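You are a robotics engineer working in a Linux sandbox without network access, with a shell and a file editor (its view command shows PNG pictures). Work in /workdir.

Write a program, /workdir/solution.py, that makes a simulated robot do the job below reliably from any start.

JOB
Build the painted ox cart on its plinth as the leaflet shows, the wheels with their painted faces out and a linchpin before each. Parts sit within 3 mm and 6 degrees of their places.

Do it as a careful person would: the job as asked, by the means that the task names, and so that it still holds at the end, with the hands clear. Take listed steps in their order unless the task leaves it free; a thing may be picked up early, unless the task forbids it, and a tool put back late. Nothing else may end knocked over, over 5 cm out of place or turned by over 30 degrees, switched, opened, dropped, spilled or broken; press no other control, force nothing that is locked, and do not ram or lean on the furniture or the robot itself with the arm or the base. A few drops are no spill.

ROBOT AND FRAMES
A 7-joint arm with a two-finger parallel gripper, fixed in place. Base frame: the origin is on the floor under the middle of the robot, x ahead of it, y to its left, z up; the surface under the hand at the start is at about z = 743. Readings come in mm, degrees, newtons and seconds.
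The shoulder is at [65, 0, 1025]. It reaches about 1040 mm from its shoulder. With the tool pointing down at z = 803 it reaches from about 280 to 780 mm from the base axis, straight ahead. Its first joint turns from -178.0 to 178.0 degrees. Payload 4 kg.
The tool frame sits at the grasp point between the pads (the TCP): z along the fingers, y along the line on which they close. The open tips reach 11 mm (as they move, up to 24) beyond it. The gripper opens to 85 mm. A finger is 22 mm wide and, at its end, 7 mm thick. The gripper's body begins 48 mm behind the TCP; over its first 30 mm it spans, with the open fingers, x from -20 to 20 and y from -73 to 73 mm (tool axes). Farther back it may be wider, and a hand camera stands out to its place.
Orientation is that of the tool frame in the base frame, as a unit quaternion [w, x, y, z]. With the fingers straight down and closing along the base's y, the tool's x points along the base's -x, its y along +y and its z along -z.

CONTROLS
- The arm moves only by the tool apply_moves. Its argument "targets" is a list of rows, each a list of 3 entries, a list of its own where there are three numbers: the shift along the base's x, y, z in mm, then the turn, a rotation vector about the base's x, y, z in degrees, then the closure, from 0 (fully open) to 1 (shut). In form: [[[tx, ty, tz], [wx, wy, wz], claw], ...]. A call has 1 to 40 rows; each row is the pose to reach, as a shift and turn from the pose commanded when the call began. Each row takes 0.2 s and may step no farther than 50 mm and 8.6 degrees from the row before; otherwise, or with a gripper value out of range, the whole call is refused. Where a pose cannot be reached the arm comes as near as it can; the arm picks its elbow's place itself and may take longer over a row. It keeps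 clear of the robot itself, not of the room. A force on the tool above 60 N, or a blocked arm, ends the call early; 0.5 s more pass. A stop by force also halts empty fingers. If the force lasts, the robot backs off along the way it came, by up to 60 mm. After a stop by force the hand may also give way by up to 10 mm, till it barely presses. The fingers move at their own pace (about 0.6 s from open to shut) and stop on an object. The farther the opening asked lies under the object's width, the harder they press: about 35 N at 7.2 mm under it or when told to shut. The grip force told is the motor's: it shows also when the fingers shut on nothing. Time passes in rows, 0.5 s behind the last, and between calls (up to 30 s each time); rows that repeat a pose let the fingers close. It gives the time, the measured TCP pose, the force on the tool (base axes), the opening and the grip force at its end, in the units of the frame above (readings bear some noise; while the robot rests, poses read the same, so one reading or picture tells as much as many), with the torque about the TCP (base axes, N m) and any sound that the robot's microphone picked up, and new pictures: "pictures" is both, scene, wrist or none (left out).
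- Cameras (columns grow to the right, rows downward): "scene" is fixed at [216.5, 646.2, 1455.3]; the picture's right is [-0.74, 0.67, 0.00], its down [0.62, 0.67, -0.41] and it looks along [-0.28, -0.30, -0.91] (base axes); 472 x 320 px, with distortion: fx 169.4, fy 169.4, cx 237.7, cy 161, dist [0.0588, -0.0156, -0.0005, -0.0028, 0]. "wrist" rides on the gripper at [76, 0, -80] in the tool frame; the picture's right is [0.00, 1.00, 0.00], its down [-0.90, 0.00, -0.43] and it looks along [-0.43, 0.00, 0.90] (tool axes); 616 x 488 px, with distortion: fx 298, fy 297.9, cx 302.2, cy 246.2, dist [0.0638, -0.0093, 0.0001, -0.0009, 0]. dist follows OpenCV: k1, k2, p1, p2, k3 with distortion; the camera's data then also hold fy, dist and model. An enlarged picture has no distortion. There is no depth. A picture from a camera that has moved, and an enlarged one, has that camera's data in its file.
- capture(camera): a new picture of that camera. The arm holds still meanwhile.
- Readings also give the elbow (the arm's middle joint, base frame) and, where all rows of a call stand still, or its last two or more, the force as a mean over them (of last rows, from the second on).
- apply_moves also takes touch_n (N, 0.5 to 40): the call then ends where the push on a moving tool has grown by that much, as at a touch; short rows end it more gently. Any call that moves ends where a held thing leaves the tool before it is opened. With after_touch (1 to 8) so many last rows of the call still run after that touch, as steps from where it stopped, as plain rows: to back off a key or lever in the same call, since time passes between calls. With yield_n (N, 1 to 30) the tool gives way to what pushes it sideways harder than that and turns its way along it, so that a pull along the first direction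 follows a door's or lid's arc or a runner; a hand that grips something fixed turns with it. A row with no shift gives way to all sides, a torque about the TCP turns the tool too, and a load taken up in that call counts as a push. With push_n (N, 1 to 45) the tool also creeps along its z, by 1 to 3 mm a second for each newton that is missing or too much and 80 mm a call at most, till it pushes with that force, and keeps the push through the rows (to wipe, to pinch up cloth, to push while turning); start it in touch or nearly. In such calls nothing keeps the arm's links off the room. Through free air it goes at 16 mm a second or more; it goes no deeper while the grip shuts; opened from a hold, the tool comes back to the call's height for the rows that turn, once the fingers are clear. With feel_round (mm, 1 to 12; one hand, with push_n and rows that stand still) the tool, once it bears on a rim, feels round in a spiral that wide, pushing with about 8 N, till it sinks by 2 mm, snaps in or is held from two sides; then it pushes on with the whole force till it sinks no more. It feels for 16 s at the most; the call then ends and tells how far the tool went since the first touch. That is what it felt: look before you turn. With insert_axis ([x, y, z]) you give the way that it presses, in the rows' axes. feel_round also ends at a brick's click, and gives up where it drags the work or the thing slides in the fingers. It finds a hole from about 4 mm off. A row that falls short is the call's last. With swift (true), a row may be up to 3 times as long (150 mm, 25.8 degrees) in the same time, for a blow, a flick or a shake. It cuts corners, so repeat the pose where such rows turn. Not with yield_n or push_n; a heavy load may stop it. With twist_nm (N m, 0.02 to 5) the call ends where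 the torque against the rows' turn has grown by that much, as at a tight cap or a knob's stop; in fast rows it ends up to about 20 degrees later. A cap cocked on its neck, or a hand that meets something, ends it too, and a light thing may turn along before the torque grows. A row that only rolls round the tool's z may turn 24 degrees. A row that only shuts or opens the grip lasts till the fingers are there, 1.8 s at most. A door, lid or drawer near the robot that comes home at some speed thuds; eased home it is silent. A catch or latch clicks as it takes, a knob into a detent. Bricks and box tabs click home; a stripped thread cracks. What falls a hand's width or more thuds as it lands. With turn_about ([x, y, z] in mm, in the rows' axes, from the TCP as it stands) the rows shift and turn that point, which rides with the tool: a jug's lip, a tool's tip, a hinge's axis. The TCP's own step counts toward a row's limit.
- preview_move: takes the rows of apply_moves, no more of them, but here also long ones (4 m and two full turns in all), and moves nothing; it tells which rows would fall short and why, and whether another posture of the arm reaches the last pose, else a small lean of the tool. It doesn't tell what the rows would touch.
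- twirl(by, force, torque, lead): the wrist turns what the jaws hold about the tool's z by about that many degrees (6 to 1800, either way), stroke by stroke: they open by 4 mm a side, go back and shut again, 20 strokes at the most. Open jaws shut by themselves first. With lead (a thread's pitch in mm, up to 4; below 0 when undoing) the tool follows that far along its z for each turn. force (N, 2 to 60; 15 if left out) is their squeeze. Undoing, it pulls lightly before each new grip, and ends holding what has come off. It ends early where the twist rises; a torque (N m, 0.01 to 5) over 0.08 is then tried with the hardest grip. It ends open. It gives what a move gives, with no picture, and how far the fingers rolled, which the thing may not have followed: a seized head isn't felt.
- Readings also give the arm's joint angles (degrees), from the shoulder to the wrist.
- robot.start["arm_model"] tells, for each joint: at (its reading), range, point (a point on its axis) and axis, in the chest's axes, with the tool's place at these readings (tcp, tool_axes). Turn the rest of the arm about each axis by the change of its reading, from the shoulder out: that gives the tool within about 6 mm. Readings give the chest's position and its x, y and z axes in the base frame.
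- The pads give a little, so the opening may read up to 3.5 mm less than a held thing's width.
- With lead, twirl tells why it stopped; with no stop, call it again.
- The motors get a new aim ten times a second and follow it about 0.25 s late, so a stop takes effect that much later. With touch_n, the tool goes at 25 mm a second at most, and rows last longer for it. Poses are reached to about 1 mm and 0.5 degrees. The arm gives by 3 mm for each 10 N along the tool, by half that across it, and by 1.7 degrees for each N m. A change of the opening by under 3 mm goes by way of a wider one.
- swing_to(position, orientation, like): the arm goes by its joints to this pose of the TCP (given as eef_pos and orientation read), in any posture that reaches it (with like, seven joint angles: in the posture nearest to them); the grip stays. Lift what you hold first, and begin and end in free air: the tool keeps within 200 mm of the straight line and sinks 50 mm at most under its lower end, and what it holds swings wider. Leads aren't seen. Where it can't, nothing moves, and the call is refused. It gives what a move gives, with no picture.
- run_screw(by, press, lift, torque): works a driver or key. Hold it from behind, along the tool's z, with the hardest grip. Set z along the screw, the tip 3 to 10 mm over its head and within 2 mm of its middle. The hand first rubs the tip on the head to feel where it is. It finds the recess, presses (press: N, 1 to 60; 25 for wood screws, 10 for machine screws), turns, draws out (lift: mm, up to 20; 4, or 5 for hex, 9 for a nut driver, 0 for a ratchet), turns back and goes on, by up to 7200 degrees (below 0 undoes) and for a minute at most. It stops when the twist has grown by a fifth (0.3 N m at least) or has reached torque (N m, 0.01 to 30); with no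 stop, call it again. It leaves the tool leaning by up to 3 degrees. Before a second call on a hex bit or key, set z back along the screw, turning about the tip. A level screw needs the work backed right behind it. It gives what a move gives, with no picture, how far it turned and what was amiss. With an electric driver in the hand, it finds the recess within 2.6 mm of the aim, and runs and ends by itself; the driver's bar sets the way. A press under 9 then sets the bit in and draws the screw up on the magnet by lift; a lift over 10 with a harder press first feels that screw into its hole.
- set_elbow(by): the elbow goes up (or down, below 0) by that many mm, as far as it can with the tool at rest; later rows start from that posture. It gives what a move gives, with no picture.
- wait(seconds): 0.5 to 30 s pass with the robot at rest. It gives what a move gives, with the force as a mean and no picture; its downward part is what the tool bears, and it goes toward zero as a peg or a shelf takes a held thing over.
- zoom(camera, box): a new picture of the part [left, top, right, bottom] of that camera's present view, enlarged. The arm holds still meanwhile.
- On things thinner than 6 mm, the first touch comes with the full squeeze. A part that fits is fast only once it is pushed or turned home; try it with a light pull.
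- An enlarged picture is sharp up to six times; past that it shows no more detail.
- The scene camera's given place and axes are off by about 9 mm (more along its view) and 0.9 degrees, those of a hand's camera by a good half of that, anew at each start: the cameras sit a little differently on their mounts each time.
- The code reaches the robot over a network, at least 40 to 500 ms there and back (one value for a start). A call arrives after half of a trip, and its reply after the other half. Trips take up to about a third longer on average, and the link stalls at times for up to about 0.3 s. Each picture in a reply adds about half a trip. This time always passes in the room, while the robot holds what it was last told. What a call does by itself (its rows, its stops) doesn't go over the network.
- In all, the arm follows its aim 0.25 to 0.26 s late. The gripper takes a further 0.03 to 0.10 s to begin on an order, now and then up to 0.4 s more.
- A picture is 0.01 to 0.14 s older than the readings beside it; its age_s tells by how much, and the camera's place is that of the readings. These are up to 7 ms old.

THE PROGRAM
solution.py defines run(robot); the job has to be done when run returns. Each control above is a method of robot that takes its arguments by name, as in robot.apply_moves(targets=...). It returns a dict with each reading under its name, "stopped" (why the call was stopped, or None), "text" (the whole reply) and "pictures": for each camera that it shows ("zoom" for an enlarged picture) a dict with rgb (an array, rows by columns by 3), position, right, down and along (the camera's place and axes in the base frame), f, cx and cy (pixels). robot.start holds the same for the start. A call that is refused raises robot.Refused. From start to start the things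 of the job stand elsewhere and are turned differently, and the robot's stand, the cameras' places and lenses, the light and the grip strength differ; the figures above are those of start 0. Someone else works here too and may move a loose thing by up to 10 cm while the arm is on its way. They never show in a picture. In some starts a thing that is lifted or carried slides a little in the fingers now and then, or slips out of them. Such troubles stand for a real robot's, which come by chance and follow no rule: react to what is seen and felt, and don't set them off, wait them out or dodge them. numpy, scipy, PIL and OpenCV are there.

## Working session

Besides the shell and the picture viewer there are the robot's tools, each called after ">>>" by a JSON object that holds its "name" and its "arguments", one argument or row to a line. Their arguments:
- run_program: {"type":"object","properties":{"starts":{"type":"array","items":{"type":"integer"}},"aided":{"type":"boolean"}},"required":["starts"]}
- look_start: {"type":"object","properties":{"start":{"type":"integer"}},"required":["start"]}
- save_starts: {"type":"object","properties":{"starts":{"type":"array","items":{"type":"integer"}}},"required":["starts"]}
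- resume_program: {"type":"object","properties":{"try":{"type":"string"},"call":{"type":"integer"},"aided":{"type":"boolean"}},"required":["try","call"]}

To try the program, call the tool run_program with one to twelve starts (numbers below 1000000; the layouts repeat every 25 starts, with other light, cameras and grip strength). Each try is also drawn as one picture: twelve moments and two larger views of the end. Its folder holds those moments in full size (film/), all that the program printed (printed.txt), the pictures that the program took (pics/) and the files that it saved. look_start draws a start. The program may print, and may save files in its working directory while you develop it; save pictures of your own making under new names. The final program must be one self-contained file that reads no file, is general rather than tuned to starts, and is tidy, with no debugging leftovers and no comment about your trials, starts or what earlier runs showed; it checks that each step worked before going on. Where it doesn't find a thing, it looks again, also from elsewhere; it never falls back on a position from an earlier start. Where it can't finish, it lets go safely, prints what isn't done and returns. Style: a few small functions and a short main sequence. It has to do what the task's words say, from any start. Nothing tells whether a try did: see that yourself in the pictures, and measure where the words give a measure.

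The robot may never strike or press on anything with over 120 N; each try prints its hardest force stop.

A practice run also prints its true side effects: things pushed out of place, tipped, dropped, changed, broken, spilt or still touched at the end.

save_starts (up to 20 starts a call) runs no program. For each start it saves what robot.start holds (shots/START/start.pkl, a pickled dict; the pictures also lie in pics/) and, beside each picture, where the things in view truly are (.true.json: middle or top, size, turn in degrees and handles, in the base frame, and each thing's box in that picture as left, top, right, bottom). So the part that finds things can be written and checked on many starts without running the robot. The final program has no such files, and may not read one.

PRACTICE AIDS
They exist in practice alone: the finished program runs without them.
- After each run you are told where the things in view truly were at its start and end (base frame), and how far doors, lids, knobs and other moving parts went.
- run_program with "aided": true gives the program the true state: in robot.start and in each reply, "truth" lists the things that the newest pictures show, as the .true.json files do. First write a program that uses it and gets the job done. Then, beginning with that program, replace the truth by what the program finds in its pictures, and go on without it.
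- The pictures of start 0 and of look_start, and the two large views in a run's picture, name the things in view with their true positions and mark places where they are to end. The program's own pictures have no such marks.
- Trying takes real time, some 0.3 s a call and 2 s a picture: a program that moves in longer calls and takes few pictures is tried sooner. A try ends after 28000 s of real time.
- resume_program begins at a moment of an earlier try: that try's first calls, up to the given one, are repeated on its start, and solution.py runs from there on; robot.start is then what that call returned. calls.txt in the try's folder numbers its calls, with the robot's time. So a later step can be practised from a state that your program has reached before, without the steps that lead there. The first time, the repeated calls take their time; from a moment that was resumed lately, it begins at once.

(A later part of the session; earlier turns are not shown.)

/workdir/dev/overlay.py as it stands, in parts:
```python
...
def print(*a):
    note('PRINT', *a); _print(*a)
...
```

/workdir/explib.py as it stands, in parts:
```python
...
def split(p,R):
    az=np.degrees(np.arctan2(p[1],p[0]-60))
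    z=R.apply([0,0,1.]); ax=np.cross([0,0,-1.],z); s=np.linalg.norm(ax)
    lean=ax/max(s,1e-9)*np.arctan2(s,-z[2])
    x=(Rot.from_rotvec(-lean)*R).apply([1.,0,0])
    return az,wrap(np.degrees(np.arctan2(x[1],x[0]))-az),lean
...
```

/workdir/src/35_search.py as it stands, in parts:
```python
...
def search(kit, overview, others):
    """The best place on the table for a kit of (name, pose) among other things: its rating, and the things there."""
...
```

```bash
cd /workdir && grep -h -A1 feel_round runs/023*/log.txt | grep -v TEXT | cut -c1-260 | head -12; python - <<'E'
import glob,re,numpy as np
for f in sorted(glob.glob('runs/02[123]*/log.txt')):
    for l in open(f):
        m=re.search(r' e \[(.*?)\] w\S+ F \[.*?\] (.*)',l)
        if m and not m.group(2).strip():
            e=np.array(m.group(1).split(),float)
            if np.linalg.norm(e)>4: print(f[5:16],l[:200].strip())
E
```

```text
 138.9 c44     . apply (2, [0.0, 0.0, 0.0], 1.0) {'push_n': 2.5, 'feel_round': 3, 'insert_axis': [0.0, 0.0, -1.0]} [374.3 437.4 860.8 | 177.8 -1.4 -43.7] e [ -0.7   2.1 -23. ] w20.0 F [0.8, 1.6, 0.9] stopped in row 2: it sank and bears again, or is held from t
--
 350.5 c154    . apply (2, [0.0, 0.0, 0.0], 1.0) {'push_n': 2.5, 'feel_round': 3, 'insert_axis': [0.7273893064721252, -0.6862250336660713, 0.0]} [329.7 477.8 887.3 | -177.7 -0.4 47.0] e [ 26.2 -24.7   0.8] w11.8 F [-1.0, -0.4, -0.3] stopped in row 2: it sank a
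--
 629.6 c293    . apply (2, [0.0, 0.0, 0.0], 1.0) {'push_n': 2.5, 'feel_round': 3, 'insert_axis': [0.0, 0.0, -1.0]} [361.8 353.1 918.8 | -179.5 11.0 -42.6] e [ -0.2   1.6 -14.8] w18.0 F [-0.1, 0.2, 1.0] stopped in row 2: it sank and bears again, or is held from
--
 348.7 c144    . apply (2, [0.0, 0.0, 0.0], 1.0) {'push_n': 2.5, 'feel_round': 3, 'insert_axis': [-0.7089491954289335, 0.705259553852812, 0.0]} [528.6 299.1 887.2 | 178.7 0.4 45.3] e [-22.4  22.5   1.4] w12.2 F [1.1, -0.6, -0.2] stopped in row 2: it sank and b
--
 397.0 c170    . apply (2, [0.0, 0.0, 0.0], 1.0) {'push_n': 2.5, 'feel_round': 3, 'insert_axis': [0.7067537277058606, -0.7074596584780427, 0.0]} [423.2 402.9 886.8 | -179.1 0.3 45.2] e [ 9.7 -9.5  2.2] w12.2 F [-0.9, 1.1, 0.7] stopped in row 2: it sank and bea
--
 524.9 c228    . apply (2, [0.0, 0.0, 0.0], 1.0) {'push_n': 2.5, 'feel_round': 3, 'insert_axis': [0.0, 0.0, -1.0]} [409.9 415.5 847.7 | -179.1 -37.8 -45.4] e [ -0.4  -1.  -17.9] w12.0 F [-0.1, 0.1, 1.7] stopped in row 2: it sank and bears again, or is held fro
--
021_start1/ 129.6 c58     . apply (6, [0.0, 0.0, 118.8], 0.53)  [588.4 255.8 926.8 | -179.8 -0.1 41.9] e [-2.3 -1.2 -3.2] w39.8 F [-0.3, -0.6, -0.8]
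021_start10 78.9 c38     . apply (7, [0.0, 0.0, -24.5], 1.0)  [573.5 244.2 812.1 | 178.4 -1.0 50.0] e [ 1.5  3.2 16.9] w42.3 F [-8.1, 0.0, 24.3]
021_start10 80.5 c39     . apply (5, [-1.5, -3.2, 98.1], 1.0)  [570.7 238.0 893.6 | -178.1 1.1 50.1] e [ -1.3  -3.  -16.6] w40.0 F [0.0, -0.2, -3.1]
021_start10 91.9 c44     . apply (6, [0.0, 0.0, -110.0], 1.0)  [574.5 241.9 813.1 | 178.1 -0.9 49.9] e [ 2.5  0.9 12.9] w40.0 F [-5.8, -1.6, 17.8]
021_start10 133.6 c67     . apply (6, [2.0, -2.0, -109.8], 0.58)  [575.2 239.8 825.3 | 179.4 0.0 50.8] e [1.2 0.8 5.1] w41.8 F [-3.2, 0.6, 7.4]
021_start10 137.8 c70     . apply (8, [-1.2, -0.8, -29.1], 1.0)  [576.2 242.5 818.5 | 179.5 -1.0 50.9] e [ 2.2  3.5 23.3] w44.5 F [-5.4, 0.4, 31.9]
021_start10 139.4 c71     . apply (5, [-2.2, -3.5, 91.7], 1.0)  [570.5 234.3 887.9 | -178.9 0.7 51.3] e [ -3.5  -4.7 -22.3] w42.6 F [0.3, -0.4, -2.0]
021_start10 150.8 c76     . apply (6, [0.0, 0.0, -110.0], 1.0)  [576.9 242.2 818.0 | 179.0 -0.5 50.6] e [ 2.9  3.2 17.8] w43.5 F [-7.0, -1.4, 28.1]
021_start10 160.8 c84     . apply (6, [8.0, -3.0, -109.8], 0.58)  [582.4 237.3 829.1 | -179.6 -0.5 51.8] e [0.4 1.3 8.9] w37.7 F [-3.6, 0.7, 13.9]
021_start10 190.6 c102    . apply (6, [0.0, -0.0, -109.8], 0.58)  [584.4 238.1 827.4 | -179.7 -0.3 52.5] e [-0.6  2.1  7.2] w36.7 F [-3.7, -0.3, 11.7]
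021_start10 192.7 c104    . apply (2, [0.0, 0.0, 0.0], 1.0)  [586.4 235.4 830.9 | 180.0 -0.1 51.7] e [ 2.  -2.7  3.5] w0.0 F [-0.3, -1.6, 8.0]
021_start10 221.9 c122    . apply (6, [0.0, 0.0, -109.8], 0.58)  [583.4 238.7 828.0 | -179.6 -0.2 52.3] e [-1.6  1.7  7.8] w37.1 F [-5.4, -1.9, 14.0]
021_start10 224.3 c124    . apply (2, [0.0, 0.0, 0.0], 1.0)  [586.1 236.0 831.7 | 179.8 -0.2 51.8] e [ 2.7 -2.7  4.5] w0.0 F [0.0, -1.4, 6.8]
021_start10 267.2 c146    . apply (6, [-8.0, 2.0, -109.8], 0.58)  [584.8 238.0 832.6 | -179.6 -0.2 54.0] e [ 0.8  0.  12.4] w37.9 F [-3.8, -2.5, 17.7]
021_start10 271.9 c149    . apply (10, [-0.8, 0.0, -37.4], 1.0)  [590.2 236.2 831.0 | 178.5 -0.5 53.9] e [ 6.2 -1.8 35.8] w0.0 F [-9.1, -9.2, 53.7]
021_start10 273.2 c150    . apply (4, [-6.2, 1.8, 79.2], 1.0)  [576.9 240.4 874.1 | -178.9 0.6 54.1] e [ -7.1   2.4 -36.1] w0.0 F [0.5, -1.1, -0.6]
021_start10 285.0 c155    . apply (6, [0.0, 0.0, -110.0], 1.0)  [589.5 237.8 824.8 | 179.0 -1.2 54.0] e [ 5.5 -0.2 24.6] w0.0 F [-5.9, -3.2, 35.7]
021_start11 86.2 c38     . apply (3, [0.0, 0.0, -10.3], 1.0)  [522.0 244.8 804.4 | -178.9 -0.1 44.9] e [ 1.  -0.2  9.2] w39.6 F [-2.4, -2.3, 15.1]
021_start11 88.1 c39     . apply (6, [-1.0, 0.2, 105.8], 1.0)  [520.1 245.3 901.1 | 179.2 0.2 45.2] e [-0.9  0.3 -9.1] w39.6 F [0.1, -0.8, -1.6]
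021_start11 101.1 c44     . apply (6, [0.0, 0.0, -110.0], 1.0)  [521.5 245.4 804.9 | -179.6 -0.0 44.8] e [0.5 0.4 4.7] w39.6 F [-0.6, -1.1, 6.8]
021_start11 103.3 c46     . apply (2, [0.0, 0.0, 0.0], 0.58)  [521.6 245.1 805.2 | -180.0 -0.3 44.8] e [0.6 0.1 5. ] w39.6 F [-0.4, 0.9, -1.6]
021_start11 105.0 c47     . apply (2, [0.0, 0.0, 0.0], 0.53)  [521.4 245.4 805.5 | 179.9 0.0 44.7] e [0.4 0.4 5.3] w41.6 F [1.5, 0.0, 1.9]
021_start11 153.4 c70     . apply (5, [0.0, 0.0, -19.3], 1.0)  [521.1 246.2 808.9 | -178.6 -0.6 44.8] e [ 2.1 -0.8 13.7] w41.2 F [-2.9, -6.0, 21.2]
021_start11 155.3 c71     . apply (6, [-2.1, 0.8, 101.3], 1.0)  [516.9 248.6 896.5 | 178.4 0.6 45.1] e [ -2.1   1.6 -13.7] w39.8 F [-0.4, 0.2, -2.0]
021_start11 168.2 c76     . apply (6, [0.0, 0.0, -110.0], 1.0)  [519.9 246.6 809.8 | -178.6 -0.3 45.2] e [ 0.9 -0.4  9.6] w39.8 F [-2.8, -3.6, 17.0]
021_start11 180.2 c84     . apply (6, [-1.0, 0.0, -109.8], 0.58)  [520.8 244.9 826.8 | 179.4 -0.3 44.6] e [ 2.8 -2.1  6.6] w36.6 F [-0.9, -2.8, 11.6]
021_start11 182.9 c86     . apply (2, [0.0, 0.0, 0.0], 1.0)  [523.1 244.3 830.5 | 178.8 -0.4 44.4] e [ 2.3 -0.6  3.8] w0.1 F [-0.2, -0.8, 8.9]
021_start11 185.3 c87     . apply (8, [-2.8, 2.1, -31.5], 1.0)  [527.6 242.5 829.6 | 178.5 -0.4 44.7] e [ 9.6 -4.5 34.4] w0.1 F [-4.7, -12.4, 55.9]
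021_start11 187.1 c88     . apply (5, [-9.6, 4.5, 80.6], 1.0)  [510.1 250.6 875.4 | -178.9 0.3 45.3] e [ -7.9   3.6 -34.8] w0.1 F [0.0, 0.0, 0.4]
021_start11 200.3 c93     . apply (6, [0.0, 0.0, -110.0], 1.0)  [519.5 247.5 823.6 | 179.4 -0.6 45.2] e [ 1.5  0.5 23.4] w0.1 F [-11.3, -7.2, 42.1]
021_start15 59.5 c23     . apply (5, [0.0, 0.0, -18.4], 1.0)  [427.1 -213.0 809.0 | -178.5 -0.3 -2.3] e [ 0.1 -3.  13.8] w41.4 F [-5.8, -2.7, 25.7]
021_start15 61.5 c24     . apply (6, [-0.1, 3.0, 101.2], 1.0)  [427.2 -208.3 897.0 | 178.7 0.4 -2.0] e [  0.2   1.7 -13.2] w40.2 F [-0.2, -0.3, -2.6]
021_start15 74.0 c29     . apply (6, [0.0, 0.0, -110.0], 1.0)  [427.4 -210.6 810.0 | -179.0 -0.1 -1.7] e [ 0.4 -0.6  9.8] w40.2 F [-2.4, -0.2, 20.3]
021_start15 130.5 c53     . apply (5, [0.0, 0.0, -18.6], 1.0)  [427.8 -208.3 809.2 | -178.9 -0.3 -0.2] e [ 0.8 -2.3 14. ] w41.3 F [-5.8, -1.8, 27.0]
021_start15 132.4 c54     . apply (6, [-0.8, 2.3, 101.0], 1.0)  [426.0 -204.3 897.6 | 178.9 0.5 0.3] e [ -1.    1.7 -12.6] w40.1 F [0.4, -0.7, -2.3]
021_start15 144.8 c59     . apply (6, [0.0, 0.0, -110.0], 1.0)  [426.7 -205.6 809.5 | -178.9 0.1 0.0] e [-0.3  0.4  9.3] w40.1 F [-5.7, -0.4, 22.3]
021_start15 156.6 c67     . apply (4, [0.0, 0.0, -14.6], 1.0)  [426.9 -207.1 808.0 | -178.5 -0.1 0.2] e [-0.1 -1.1 12.8] w40.5 F [-5.3, 1.1, 27.0]
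021_start15 158.6 c68     . apply (6, [0.1, 1.1, 102.2], 1.0)  [428.2 -205.9 897.9 | 178.6 0.1 -0.5] e [  1.2   0.1 -12.3] w40.3 F [0.0, 0.3, -1.8]
021_start15 171.1 c73     . apply (6, [0.0, 0.0, -110.0], 1.0)  [427.2 -205.3 808.1 | -179.2 0.1 0.2] e [0.2 0.7 7.9] w40.3 F [-2.4, -0.5, 19.2]
021_start15 182.9 c81     . apply (4, [0.0, 0.0, -13.4], 1.0)  [426.8 -207.0 807.5 | -178.9 -0.2 0.5] e [-0.2 -1.  12.3] w40.3 F [-4.8, -1.1, 24.2]
021_start15 185.0 c82     . apply (6, [0.2, 1.0, 102.7], 1.0)  [428.8 -204.3 899.2 | 178.9 0.2 -0.5] e [  1.8   1.7 -11. ] w40.3 F [0.6, 0.2, -2.3]
021_start15 197.3 c87     . apply (6, [0.0, 0.0, -110.0], 1.0)  [426.7 -208.5 807.2 | -179.2 -0.3 0.1] e [-0.3 -2.5  7. ] w40.3 F [-2.6, -0.9, 16.6]
021_start15 209.6 c95     . apply (4, [0.0, 0.0, -12.3], 1.0)  [428.0 -206.7 806.6 | -178.7 -0.0 0.2] e [ 1.  -0.7 11.4] w40.3 F [-3.8, 1.0, 22.0]
021_start15 211.5 c96     . apply (6, [-1.0, 0.7, 103.6], 1.0)  [426.2 -206.1 898.7 | 178.7 -0.1 -0.5] e [ -0.8  -0.1 -11.5] w40.3 F [0.2, 0.3, -2.0]
021_start15 224.1 c101    . apply (6, [0.0, 0.0, -110.0], 1.0)  [428.7 -207.5 812.5 | -178.9 -0.2 0.3] e [ 1.7 -1.5 12.3] w40.3 F [-4.7, -0.5, 24.2]
021_start15 236.0 c109    . apply (4, [0.0, 0.0, -15.3], 1.0)  [427.4 -206.9 809.0 | -178.5 -0.3 0.3] e [ 0.4 -0.9 13.8] w40.3 F [-6.6, 0.1, 27.0]
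021_start15 237.9 c110    . apply (6, [-0.4, 0.9, 101.2], 1.0)  [426.9 -205.4 896.9 | 178.7 0.3 -0.2] e [ -0.1   0.6 -13.3] w39.8 F [0.0, 0.7, -2.6]
021_start15 250.4 c115    . apply (6, [0.0, 0.0, -110.0], 1.0)  [427.8 -207.7 809.0 | -179.2 -0.2 -0.1] e [ 0.8 -1.7  8.8] w39.8 F [-0.5, 0.5, 17.3]
021_start15 262.1 c123    . apply (4, [0.0, 0.0, -14.3], 1.0)  [427.4 -207.3 808.1 | -178.7 -0.1 0.1] e [ 0.4 -1.3 12.9] w39.8 F [-4.5, 1.6, 25.2]
021_start15 264.0 c124    . apply (6, [-0.4, 1.3, 102.1], 1.0)  [425.4 -204.2 898.7 | 178.7 -0.0 -0.1] e [ -1.6   1.8 -11.5] w39.8 F [0.0, 0.1, -1.9]
021_start15 276.5 c129    . apply (6, [0.0, 0.0, -110.0], 1.0)  [428.0 -206.6 808.0 | -179.1 -0.0 0.1] e [ 1.  -0.6  7.8] w39.8 F [-3.3, 0.2, 19.1]
021_start15 288.4 c137    . apply (4, [0.0, 0.0, -13.4], 1.0)  [426.7 -206.8 807.7 | -178.9 -0.1 0.2] e [-0.3 -0.8 12.5] w39.8 F [-3.0, -0.6, 23.4]
021_start15 290.3 c138    . apply (6, [0.3, 0.8, 102.5], 1.0)  [426.8 -204.4 896.2 | 178.7 0.1 -0.3] e [ -0.2   1.6 -14. ] w39.8 F [0.5, 1.6, -2.8]
021_start15 302.9 c143    . apply (6, [0.0, 0.0, -110.0], 1.0)  [428.5 -207.8 807.6 | -179.3 -0.0 0.2] e [ 1.5 -1.8  7.4] w39.8 F [0.4, -1.5, 11.8]
021_start15 314.6 c151    . apply (4, [0.0, 0.0, -12.6], 1.0)  [427.5 -207.5 806.8 | -178.9 -0.1 -0.1] e [ 0.5 -1.5 11.6] w39.8 F [-3.2, 0.4, 23.3]
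021_start15 316.5 c152    . apply (6, [-0.5, 1.5, 103.4], 1.0)  [426.2 -205.2 898.1 | 178.9 0.2 0.3] e [ -0.8   0.8 -12.1] w39.8 F [0.4, 0.4, -1.9]
021_start15 328.9 c157    . apply (6, [0.0, 0.0, -110.0], 1.0)  [427.2 -206.6 806.3 | -179.4 -0.3 -0.2] e [ 0.2 -0.6  6.1] w39.8 F [-1.1, 0.0, 12.0]
021_start15 340.5 c165    . apply (3, [0.0, 0.0, -11.8], 1.0)  [427.4 -206.4 806.1 | -179.1 0.0 -0.2] e [ 0.4 -0.4 10.9] w39.8 F [-4.6, 2.0, 20.2]
021_start15 342.4 c166    . apply (6, [-0.4, 0.4, 104.1], 1.0)  [426.3 -205.7 899.6 | 179.1 0.0 0.3] e [ -0.7   0.3 -10.6] w39.8 F [-0.1, -0.3, -1.8]
021_start15 354.8 c171    . apply (6, [0.0, 0.0, -110.0], 1.0)  [427.3 -206.4 805.9 | -179.3 0.2 0.0] e [ 0.3 -0.4  5.7] w39.8 F [-2.3, 0.3, 10.9]
021_start15 366.4 c179    . apply (3, [0.0, 0.0, -11.2], 1.0)  [427.0 -206.8 805.6 | -179.1 0.1 0.0] e [ 0.  -0.8 10.4] w39.8 F [-5.9, -0.9, 19.6]
021_start15 368.3 c180    . apply (6, [0.0, 0.8, 104.6], 1.0)  [428.3 -205.2 900.4 | 179.0 -0.2 0.0] e [ 1.3  0.8 -9.8] w39.8 F [0.2, 0.0, -2.5]
021_start15 380.8 c185    . apply (6, [0.0, 0.0, -110.0], 1.0)  [426.6 -206.0 808.1 | -179.2 0.1 0.0] e [-0.4  0.   7.9] w39.8 F [-2.2, -0.4, 13.8]
021_start15 392.4 c193    . apply (4, [0.0, 0.0, -13.4], 1.0)  [427.6 -207.8 807.5 | -178.7 -0.1 -0.0] e [ 0.6 -1.8 12.3] w39.8 F [-4.5, -1.4, 23.2]
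021_start15 394.3 c194    . apply (6, [-0.6, 1.8, 102.7], 1.0)  [426.7 -203.4 896.9 | 178.9 0.0 0.0] e [ -0.3   2.6 -13.3] w39.8 F [0.2, 0.8, -2.2]
021_start15 407.0 c199    . apply (6, [0.0, 0.0, -110.0], 1.0)  [425.9 -207.7 807.5 | -179.3 0.1 0.2] e [-1.1 -1.7  7.3] w39.8 F [-2.0, -0.7, 13.0]
021_start2/ 82.5 c38     . apply (2, [0.0, 0.0, -5.0], 1.0)  [522.2 -226.2 799.7 | 179.8 -0.0 -4.0] e [ 0.2 -0.2  4.5] w40.2 F [-2.0, 1.4, 6.3]
021_start2/ 173.1 c83     . apply (3, [0.0, 0.0, -10.5], 1.0)  [522.7 -227.3 805.6 | -179.9 -0.2 -3.9] e [ 0.7 -0.3 10.4] w39.9 F [-4.1, 2.5, 17.2]
021_start2/ 174.9 c84     . apply (6, [-0.7, 0.3, 104.6], 1.0)  [521.9 -227.1 899.3 | 179.8 0.1 -4.0] e [ -0.1  -0.1 -10.9] w39.9 F [-0.6, 0.6, -2.3]
021_start2/ 186.2 c89     . apply (6, [0.0, 0.0, -110.0], 1.0)  [522.1 -226.2 808.9 | -179.8 0.0 -4.0] e [0.1 0.8 8.7] w39.9 F [-3.3, 4.0, 12.5]
021_start2/ 229.6 c110    . apply (6, [0.0, -0.0, -109.8], 0.58)  [522.3 -226.1 827.3 | -179.9 -0.1 -3.9] e [0.3 0.9 7.1] w36.6 F [-3.0, 1.3, 12.3]
021_start2/ 231.7 c112    . apply (2, [0.0, 0.0, 0.0], 1.0)  [522.5 -228.4 831.5 | 179.7 -0.1 -4.0] e [ 0.2 -2.3  4.2] w0.1 F [-1.8, -0.7, 9.4]
021_start2/ 278.3 c134    . apply (6, [1.0, 2.0, -109.8], 0.58)  [524.4 -224.6 827.2 | -179.9 -0.1 -3.8] e [0.4 0.4 7. ] w37.4 F [-2.0, 2.2, 10.9]
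021_start2/ 280.6 c136    . apply (2, [0.0, 0.0, 0.0], 1.0)  [524.9 -227.4 831.8 | 179.5 -0.2 -3.9] e [ 0.5 -2.8  4.6] w0.0 F [-1.1, -1.3, 9.3]
021_start2/ 324.5 c158    . apply (6, [-0.0, 1.0, -109.8], 0.58)  [525.7 -223.3 827.0 | -179.6 -0.2 -4.0] e [0.7 1.7 6.8] w37.1 F [-2.3, 3.4, 12.4]
021_start2/ 327.0 c160    . apply (2, [0.0, 0.0, 0.0], 1.0)  [525.8 -226.8 831.2 | -179.9 -0.2 -3.9] e [ 0.1 -3.5  4.2] w0.0 F [-0.7, -0.7, 8.6]
021_start2/ 370.6 c182    . apply (6, [-1.0, -0.0, -109.8], 0.58)  [526.8 -221.8 827.0 | -179.5 -0.2 -4.1] e [0.8 3.2 6.8] w37.4 F [-2.9, 2.5, 14.0]
021_start2/ 373.0 c184    . apply (2, [0.0, 0.0, 0.0], 1.0)  [527.9 -224.3 830.7 | 179.7 -0.2 -3.8] e [ 1.1 -2.5  3.7] w0.0 F [1.1, 0.5, 8.5]
021_start2/ 418.4 c206    . apply (6, [0.0, -0.0, -109.8], 0.58)  [527.7 -223.1 827.2 | -179.9 -0.2 -3.9] e [-0.3  1.9  7. ] w36.8 F [-1.7, 3.5, 12.5]
021_start2/ 420.8 c208    . apply (2, [0.0, 0.0, 0.0], 1.0)  [527.8 -225.7 831.1 | 179.9 -0.3 -3.9] e [ 0.1 -2.6  3.9] w0.0 F [0.1, -1.2, 9.6]
021_start22 95.9 c38     . apply (2, [0.0, 0.0, -4.3], 1.0)  [498.2 -136.1 799.3 | 179.9 -0.1 0.8] e [-0.8  0.9  4.1] w39.9 F [-2.0, 0.2, 7.7]
021_start22 204.3 c83     . apply (4, [0.0, 0.0, -15.4], 1.0)  [501.0 -137.1 804.7 | 179.8 -0.3 1.9] e [ 2.  -0.1  9.5] w40.0 F [-2.9, 0.3, 15.7]
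021_start22 206.3 c84     . apply (6, [-2.0, 0.1, 105.5], 1.0)  [497.1 -136.4 900.9 | -179.8 0.5 2.1] e [-1.9  0.6 -9.3] w40.0 F [0.2, 0.5, -2.1]
021_start22 226.7 c93     . apply (7, [0.0, 0.0, 129.8], 0.53)  [498.7 -136.5 935.2 | 179.8 -0.3 2.1] e [-0.3  0.5  5.2] w40.3 F [0.5, 0.0, -0.2]
021_start22 265.5 c110    . apply (6, [0.0, -0.0, -109.8], 0.58)  [499.3 -134.3 827.4 | -179.4 -0.2 2.3] e [0.3 2.7 7.2] w38.3 F [-2.0, 5.2, 16.3]
021_start22 268.5 c112    . apply (2, [0.0, 0.0, 0.0], 1.0)  [501.6 -136.4 832.9 | -179.4 -0.6 2.2] e [ 2.3 -2.   7.3] w0.1 F [-0.4, -3.0, 10.6]
021_start22 318.8 c134    . apply (6, [0.0, -1.0, -109.8], 0.58)  [502.2 -141.3 826.6 | -179.7 -0.0 3.3] e [0.2 1.7 6.4] w39.6 F [-2.5, 3.6, 15.0]
021_start22 380.7 c158    . apply (6, [-0.0, 2.0, -109.8], 0.58)  [502.1 -138.6 826.3 | -179.5 -0.2 3.4] e [-0.9  1.4  6.1] w38.6 F [-3.5, 4.2, 13.1]
021_start22 441.6 c182    . apply (6, [1.0, -0.0, -109.8], 0.58)  [505.0 -138.5 826.8 | -179.5 -0.4 2.2] e [0.  1.5 6.6] w38.6 F [-1.2, 2.1, 12.6]
021_start22 445.1 c184    . apply (2, [0.0, 0.0, 0.0], 1.0)  [505.5 -141.9 831.3 | 179.5 -0.2 1.8] e [ 0.5 -3.4  4.5] w0.0 F [-0.8, -2.3, 11.5]
021_start22 495.8 c206    . apply (6, [0.0, 0.0, -109.8], 0.58)  [508.2 -137.3 826.1 | -179.7 -0.5 2.1] e [2.2 1.7 5.9] w37.8 F [-1.2, 2.3, 13.9]
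021_start22 498.7 c208    . apply (2, [0.0, 0.0, 0.0], 1.0)  [508.0 -140.1 831.9 | 179.7 -0.2 1.9] e [-0.2 -2.8  5.8] w0.1 F [-0.4, -1.0, 12.0]
021_start4/ 83.1 c38     . apply (3, [0.0, 0.0, -9.2], 1.0)  [515.1 320.1 802.9 | -178.9 -0.1 54.1] e [1.1 0.1 7.7] w39.7 F [-1.7, -3.8, 13.6]
021_start4/ 85.0 c39     . apply (6, [-1.1, -0.1, 107.3], 1.0)  [513.4 318.9 902.0 | 178.8 0.2 53.7] e [-0.6 -1.1 -8.2] w39.7 F [0.5, 0.8, -1.7]
021_start4/ 97.6 c44     . apply (6, [0.0, 0.0, -110.0], 1.0)  [513.9 322.5 803.5 | -179.8 -0.2 53.9] e [-0.1  2.5  3.3] w39.7 F [1.2, -1.2, 5.8]
021_start4/ 99.8 c46     . apply (2, [0.0, 0.0, 0.0], 0.58)  [513.2 321.7 803.8 | -179.6 -0.1 54.0] e [-0.8  1.7  3.6] w39.7 F [-0.4, -0.7, -1.6]
021_start4/ 101.2 c47     . apply (2, [0.0, 0.0, 0.0], 0.53)  [513.7 321.6 804.3 | -179.6 -0.2 54.0] e [-0.3  1.6  4.1] w41.5 F [0.3, -0.4, 0.9]
021_start4/ 147.5 c70     . apply (5, [0.0, 0.0, -19.2], 1.0)  [511.2 324.0 807.4 | -179.3 -0.4 54.1] e [ 3.2 -1.  12.2] w41.7 F [-2.1, -6.2, 20.8]
021_start4/ 149.5 c71     . apply (6, [-3.2, 1.0, 102.8], 1.0)  [503.7 325.0 897.7 | 179.5 0.4 54.1] e [ -4.3   0.  -12.5] w39.8 F [0.0, -0.4, -2.1]
021_start4/ 162.3 c76     . apply (6, [0.0, 0.0, -110.0], 1.0)  [511.5 327.7 808.5 | -179.2 -0.3 53.9] e [3.5 2.7 8.3] w40.0 F [-2.2, -1.9, 13.7]
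021_start4/ 173.6 c84     . apply (6, [-4.0, 3.0, -109.8], 0.58)  [507.1 326.7 826.5 | 179.3 -0.3 52.1] e [ 3.1 -1.3  6.3] w37.1 F [1.1, -3.5, 11.5]
021_start4/ 176.3 c86     . apply (2, [0.0, 0.0, 0.0], 1.0)  [510.1 326.4 831.4 | 179.1 -0.6 52.0] e [ 3.  -0.3  4.9] w0.0 F [1.1, -0.7, 10.2]
021_start6/ 83.8 c38     . apply (3, [0.0, 0.0, -9.1], 1.0)  [520.1 -211.8 803.0 | -179.0 -0.1 -7.1] e [1.1 0.2 7.8] w39.9 F [-0.9, -0.3, 10.0]
021_start6/ 85.6 c39     . apply (6, [-1.1, -0.2, 107.2], 1.0)  [518.5 -211.4 902.8 | 178.7 -0.1 -6.7] e [-0.5  0.6 -7.4] w39.9 F [0.2, 0.0, -1.8]
021_start6/ 146.0 c70     . apply (5, [0.0, 0.0, -16.4], 1.0)  [522.3 -214.4 804.3 | -179.4 -0.7 -6.7] e [ 2.3 -4.4  9.1] w41.7 F [-0.9, -4.3, 11.5]
021_start6/ 147.8 c71     . apply (6, [-2.3, 4.4, 105.9], 1.0)  [518.9 -206.3 901.1 | 179.3 0.8 -7.3] e [-1.1  3.7 -9.1] w40.1 F [-0.2, 0.0, -1.8]
021_start6/ 159.3 c76     . apply (6, [0.0, 0.0, -110.0], 1.0)  [518.0 -209.6 805.4 | -179.4 -0.2 -6.7] e [-2.   0.4  5.2] w40.1 F [-2.9, 0.4, 9.4]
021_start6/ 169.6 c84     . apply (6, [0.0, 1.0, -109.8], 0.58)  [519.9 -211.9 826.7 | 179.2 -0.3 -7.3] e [-0.1 -2.9  6.5] w37.8 F [-2.2, -1.2, 10.7]
021_start6/ 172.2 c86     . apply (2, [0.0, 0.0, 0.0], 1.0)  [521.7 -213.6 831.4 | 179.1 -0.4 -7.6] e [ 1.8 -1.7  4.8] w0.0 F [-0.9, -0.3, 11.7]
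021_start9/ 94.1 c38     . apply (6, [0.0, 0.0, -22.7], 1.0)  [642.6 198.3 811.1 | 178.0 -1.0 45.7] e [ 1.6  2.3 15.9] w41.6 F [-7.7, 0.0, 22.0]
021_start9/ 96.1 c39     . apply (5, [-1.6, -2.3, 99.1], 1.0)  [638.4 194.8 894.1 | -177.9 1.1 46.2] e [ -2.6  -1.2 -16.1] w39.8 F [0.1, 0.7, -2.5]
021_start9/ 110.8 c44     . apply (6, [0.0, 0.0, -110.0], 1.0)  [643.6 197.8 812.8 | 178.0 -0.8 46.0] e [ 2.6  1.8 12.6] w39.8 F [-5.9, -1.1, 16.4]
021_start9/ 167.1 c67     . apply (6, [12.0, -8.0, -109.8], 0.58)  [654.9 187.4 824.8 | 179.2 -0.3 49.0] e [ 1.9 -0.6  4.6] w41.8 F [-2.6, 0.1, 6.3]
021_start9/ 172.4 c70     . apply (7, [0.0, 0.0, -25.0], 1.0)  [653.6 191.1 814.0 | 178.8 -0.6 48.7] e [ 0.6  3.1 18.8] w45.3 F [-7.9, 0.3, 21.9]
021_start9/ 174.4 c71     . apply (5, [-0.6, -3.1, 96.2], 1.0)  [653.5 185.8 893.0 | -178.7 0.7 49.3] e [  0.5  -2.2 -17.2] w40.9 F [-0.2, -0.8, -2.5]
021_start9/ 189.7 c76     . apply (6, [0.0, 0.0, -110.0], 1.0)  [655.7 189.3 815.5 | 178.7 -1.0 48.8] e [ 2.7  1.3 15.3] w44.2 F [-2.9, 0.7, 19.8]
021_start9/ 203.9 c84     . apply (6, [1.0, -1.0, -109.8], 0.58)  [652.9 188.5 827.7 | -179.8 -0.2 49.2] e [-1.1  1.5  7.5] w37.2 F [-0.9, -0.6, 8.0]
021_start9/ 209.6 c87     . apply (9, [1.1, -1.5, -32.5], 1.0)  [661.0 182.4 824.5 | 179.7 -0.5 48.8] e [ 7.  -4.6 29.3] w0.0 F [-7.9, -5.9, 41.3]
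021_start9/ 211.6 c88     . apply (5, [-7.0, 4.6, 85.7], 1.0)  [649.3 189.8 879.8 | 179.9 0.7 49.2] e [ -4.7   2.8 -30.4] w0.0 F [-0.3, 0.3, -0.5]
021_start9/ 229.6 c95     . apply (2, [0.0, 0.0, 0.0], 0.58)  [656.4 182.5 801.7 | 179.9 0.0 48.3] e [ 2.4 -4.5  2.5] w35.5 F [5.9, -3.4, 1.9]
021_start9/ 234.4 c97     . apply (7, [0.0, 0.0, 128.3], 0.53)  [653.9 188.5 925.5 | -179.8 -0.2 48.7] e [-2.5  6.  -4.5] w40.1 F [-0.2, 0.0, 0.5]
021_start9/ 281.5 c114    . apply (6, [1.0, -1.0, -109.8], 0.58)  [654.4 186.2 827.6 | -179.9 -0.4 49.0] e [-0.6  0.2  7.4] w37.0 F [-1.9, -0.8, 12.0]
021_start9/ 308.9 c125    . apply (2, [0.0, 0.0, 0.0], 0.58)  [658.4 182.6 799.9 | 179.6 0.3 48.9] e [ 3.4 -3.4  1.6] w35.8 F [2.9, -2.5, 1.4]
021_start9/ 311.2 c126    . apply (7, [0.0, 0.0, 130.1], 0.58)  [657.5 188.0 926.2 | 179.9 0.3 49.0] e [-0.9  5.4 -3.8] w35.8 F [-0.8, -0.1, -0.3]
021_start9/ 353.1 c144    . apply (2, [0.0, 0.0, 0.0], 1.0)  [666.2 180.3 798.2 | 179.9 -0.1 44.9] e [ 2.2 -0.7  4. ] w0.0 F [0.8, -1.2, 4.2]
022_start14 118.3 c34     . apply (8, [0.0, 0.0, 160.0], 0.65)  [482.6 592.3 940.1 | 176.6 9.9 155.0] e [ -0.4  -2.3 -21.1] w30.4 F [0.8, -0.1, 0.0]
022_start22 195.7 c64     . apply (8, [0.0, 0.0, 160.0], 0.78)  [680.4 312.4 959.5 | -179.7 0.0 -107.4] e [ -0.6  -0.8 -41.2] w18.7 F [-0.2, -1.1, -0.7]
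023_start13 826.1 c433    . apply (18, [-52.3, -46.5, 0.0], 1.0)  [334.9 268.8 840.5 | -179.9 -0.9 37.8] e [4.6 3.  0.4] w16.1 F [6.1, 5.0, 0.3]
023_start13 829.7 c435    . apply (7, [0.0, 0.0, 25.0], 0.62) {'touch_n': 8} [331.4 264.1 865.2 | 179.9 0.1 37.8] e [-3.5 -4.7 -0.3] w31.8 F [0.8, -0.4, -0.2]
023_start13 952.0 c499    . apply (18, [52.3, 46.5, 0.0], 1.0)  [386.9 313.1 839.1 | 179.9 1.0 38.1] e [-3.  -2.7 -1. ] w16.2 F [-5.0, -3.9, 1.2]
023_start13 953.5 c500    . apply (2, [0.0, 0.0, 0.0], 0.62)  [386.9 313.1 839.1 | 179.9 1.0 38.1] e [-3.  -2.7 -1. ] w31.4 F [-0.2, 0.6, 0.0]
023_start15 150.8 c45     . apply (2, [0.0, 0.0, 0.0], 1.0) {'push_n': 2.5, 'feel_round': 3, 'insert_axis': [0.0, 0.0, -0.9999999999999999]} [589.3 -101.1 857.1 | -179.9 20.5 6.8] e [ -2.5   0.4 -44.5] w49.1 F [
023_start16 357.1 c139    . apply (3, [-7.0, 7.2, 0.0], 1.0)  [408.8 -115.4 840.5 | 179.8 -0.5 0.1] e [ 4.  -3.5  0.5] w16.0 F [4.9, -2.6, 0.8]
023_start16 361.3 c141    . apply (7, [0.0, 0.0, 25.0], 0.62) {'touch_n': 8} [405.4 -112.3 864.7 | 179.8 -0.1 0.5] e [-3.4  3.1 -0.8] w31.7 F [-0.1, 0.5, 0.1]
023_start16 363.2 c142    . apply (5, [0.0, 0.0, 82.6], 0.62)  [404.1 -112.3 945.8 | 179.8 -0.2 0.5] e [-4.7  3.1 -2.3] w31.7 F [-0.1, -0.3, 0.3]
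023_start16 608.5 c247    . apply (2, [0.0, 0.0, 0.0], 1.0) {'push_n': 2.5, 'feel_round': 3, 'insert_axis': [0.0, 0.0, -1.0]} [687.7 -162.7 919.8 | -179.0 1.5 -89.5] e [-0.4  0.1 -7.8] w18.2 F [-0.3, 2.1, 1.9]
023_start17 520.5 c218    . apply (2, [0.0, 0.0, 0.0], 1.0) {'push_n': 2.5, 'feel_round': 3, 'insert_axis': [0.0, 0.0, -1.0]} [511.6 444.6 840.8 | -178.9 70.6 138.7] e [ -0.4   0.8 -15.6] w12.1 F [2.6, -3.5, 1.9
023_start17 853.9 c379    . apply (11, [-32.3, -23.6, 0.0], 1.0)  [420.1 195.5 839.6 | 179.8 -0.5 47.3] e [ 4.   2.  -0.4] w16.2 F [5.8, 5.1, -1.6]
023_start17 855.7 c380    . apply (2, [0.0, 0.0, 0.0], 0.62)  [419.9 195.3 839.7 | 179.8 -0.5 47.0] e [ 3.8  1.8 -0.3] w31.5 F [-0.1, 0.4, 0.5]
023_start17 1007.2 c445    . apply (12, [34.0, 33.5, 0.0], 1.0)  [450.5 222.8 839.8 | -179.8 1.0 46.9] e [-4.  -6.1 -0.2] w15.9 F [-9.5, -7.3, 4.7]
023_start17 1011.2 c447    . apply (7, [0.0, 0.0, 25.0], 0.62) {'touch_n': 8} [454.9 228.6 865.7 | 179.8 0.1 46.9] e [4.4 5.8 0.9] w31.3 F [-0.4, 0.3, 0.4]
023_start17 1098.3 c476    . apply (2, [0.0, 0.0, 0.0], 1.0) {'push_n': 2.5, 'feel_round': 3, 'insert_axis': [0.0, 0.0, -1.0]} [458.8 227.6 891.5 | 179.6 10.2 134.6] e [ 4.6 -1.   0.5] w15.8 F [-1.1, 2.6, 2.0]
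023_start17 1117.0 c481    . apply (2, [0.0, 0.0, 0.0], 1.0) {'push_n': 2.5, 'feel_round': 3, 'insert_axis': [0.0, 0.0, -1.0]} [451.7 223.0 890.9 | 180.0 10.1 136.9] e [-2.4 -5.4 -0. ] w15.8 F [-0.5, -0.4, 3.4]
023_start2/ 271.2 c99     . apply (2, [0.0, 0.0, 0.0], 1.0) {'push_n': 2.5, 'feel_round': 3, 'insert_axis': [0.0, 0.0, -1.0]} [530.6 -54.5 887.9 | 179.8 -0.6 2.3] e [-0.7  0.3 -5.5] w40.0 F [0.5, -2.9, -0.1]
023_start3/ 881.3 c403    . apply (21, [-57.7, -55.5, 0.0], 1.0)  [353.7 252.5 840.6 | 179.9 -0.7 47.6] e [4.1 3.  0.7] w15.9 F [4.4, 4.9, 0.0]
023_start3/ 885.2 c405    . apply (7, [0.0, 0.0, 25.0], 0.62) {'touch_n': 8} [349.2 249.6 865.2 | 179.8 -0.3 48.2] e [-4.5 -2.9 -0.4] w31.7 F [0.3, 0.0, 0.7]
023_start3/ 1014.7 c469    . apply (21, [57.7, 55.5, 0.0], 1.0)  [410.1 303.5 838.1 | -179.9 1.0 47.6] e [-3.3 -5.  -1.8] w15.8 F [-6.4, -6.9, 1.3]
023_start3/ 1018.5 c471    . apply (7, [0.0, 0.0, 25.0], 0.62) {'touch_n': 8} [413.6 308.5 865.4 | -179.8 0.2 47.5] e [3.5 5.  2.3] w31.5 F [-0.4, -0.1, -0.4]
023_start4/ 129.4 c43     . apply (2, [0.0, 0.0, 0.0], 1.0) {'push_n': 2.5, 'feel_round': 3, 'insert_axis': [0.0, 0.0, -1.0]} [448.6 449.7 842.2 | 179.8 -0.4 -44.7] e [ -1.    1.  -43.7] w20.0 F [-0.8, -1.1, -0.
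023_start4/ 291.4 c121    . apply (2, [0.0, 0.0, 0.0], 1.0) {'push_n': 2.5, 'feel_round': 3, 'insert_axis': [-0.7150711066690789, 0.699051723699369, 0.0]} [492.1 404.5 888.3 | 178.5 -1.1 44.9] e [-21.5  20.7   0
023_start5/ 167.1 c46     . apply (2, [0.0, 0.0, 0.0], 1.0) {'push_n': 2.5, 'feel_round': 3, 'insert_axis': [0.0, 0.0, -1.0]} [490.2 274.7 841.3 | -179.8 0.1 135.6] e [ -2.2  -1.8 -30.3] w20.0 F [1.1, -1.5, 1.3]
023_start5/ 496.1 c182    . apply (2, [0.0, 0.0, 0.0], 1.0) {'push_n': 2.5, 'feel_round': 3, 'insert_axis': [0.0, 0.0, -1.0]} [412.0 347.0 840.9 | 178.5 70.1 136.2] e [ 1.3 -2.4 -6.4] w11.7 F [3.9, 2.9, 2.5]
023_start5/ 874.5 c342    . apply (9, [0.0, 0.0, 166.2], 1.0)  [148.9 559.5 1026.0 | -179.9 0.0 -41.8] e [ 0.3 -2.   3.8] w18.1 F [0.1, 0.0, -0.1]
023_start8/ 884.8 c406    . apply (28, [-81.8, -73.6, 0.0], 1.0)  [353.0 244.2 840.5 | 180.0 -0.6 44.9] e [2.9 2.8 0.6] w16.0 F [5.1, 3.9, -0.1]
023_start8/ 886.6 c407    . apply (2, [0.0, 0.0, 0.0], 0.62)  [353.0 244.2 840.5 | 180.0 -0.6 44.9] e [2.9 2.8 0.6] w31.6 F [-0.4, -0.1, -0.1]
023_start8/ 1024.7 c468    . apply (38, [111.7, 100.1, 0.0], 1.0)  [463.0 346.2 838.2 | -180.0 0.7 44.7] e [-4.4 -2.2 -1.7] w16.1 F [-4.6, -4.4, 0.2]
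023_start8/ 1028.7 c470    . apply (7, [0.0, 0.0, 25.0], 0.62) {'touch_n': 8} [467.1 348.1 864.8 | -179.9 -0.0 44.7] e [4.1 1.9 1.6] w31.6 F [-0.4, 0.2, -0.5]
023_start8/ 1030.7 c471    . apply (6, [0.0, 0.0, 119.7], 0.62)  [469.1 349.5 985.6 | -179.9 -0.0 44.7] e [6.1 3.3 2.7] w31.6 F [0.0, -0.7, -0.8]
```

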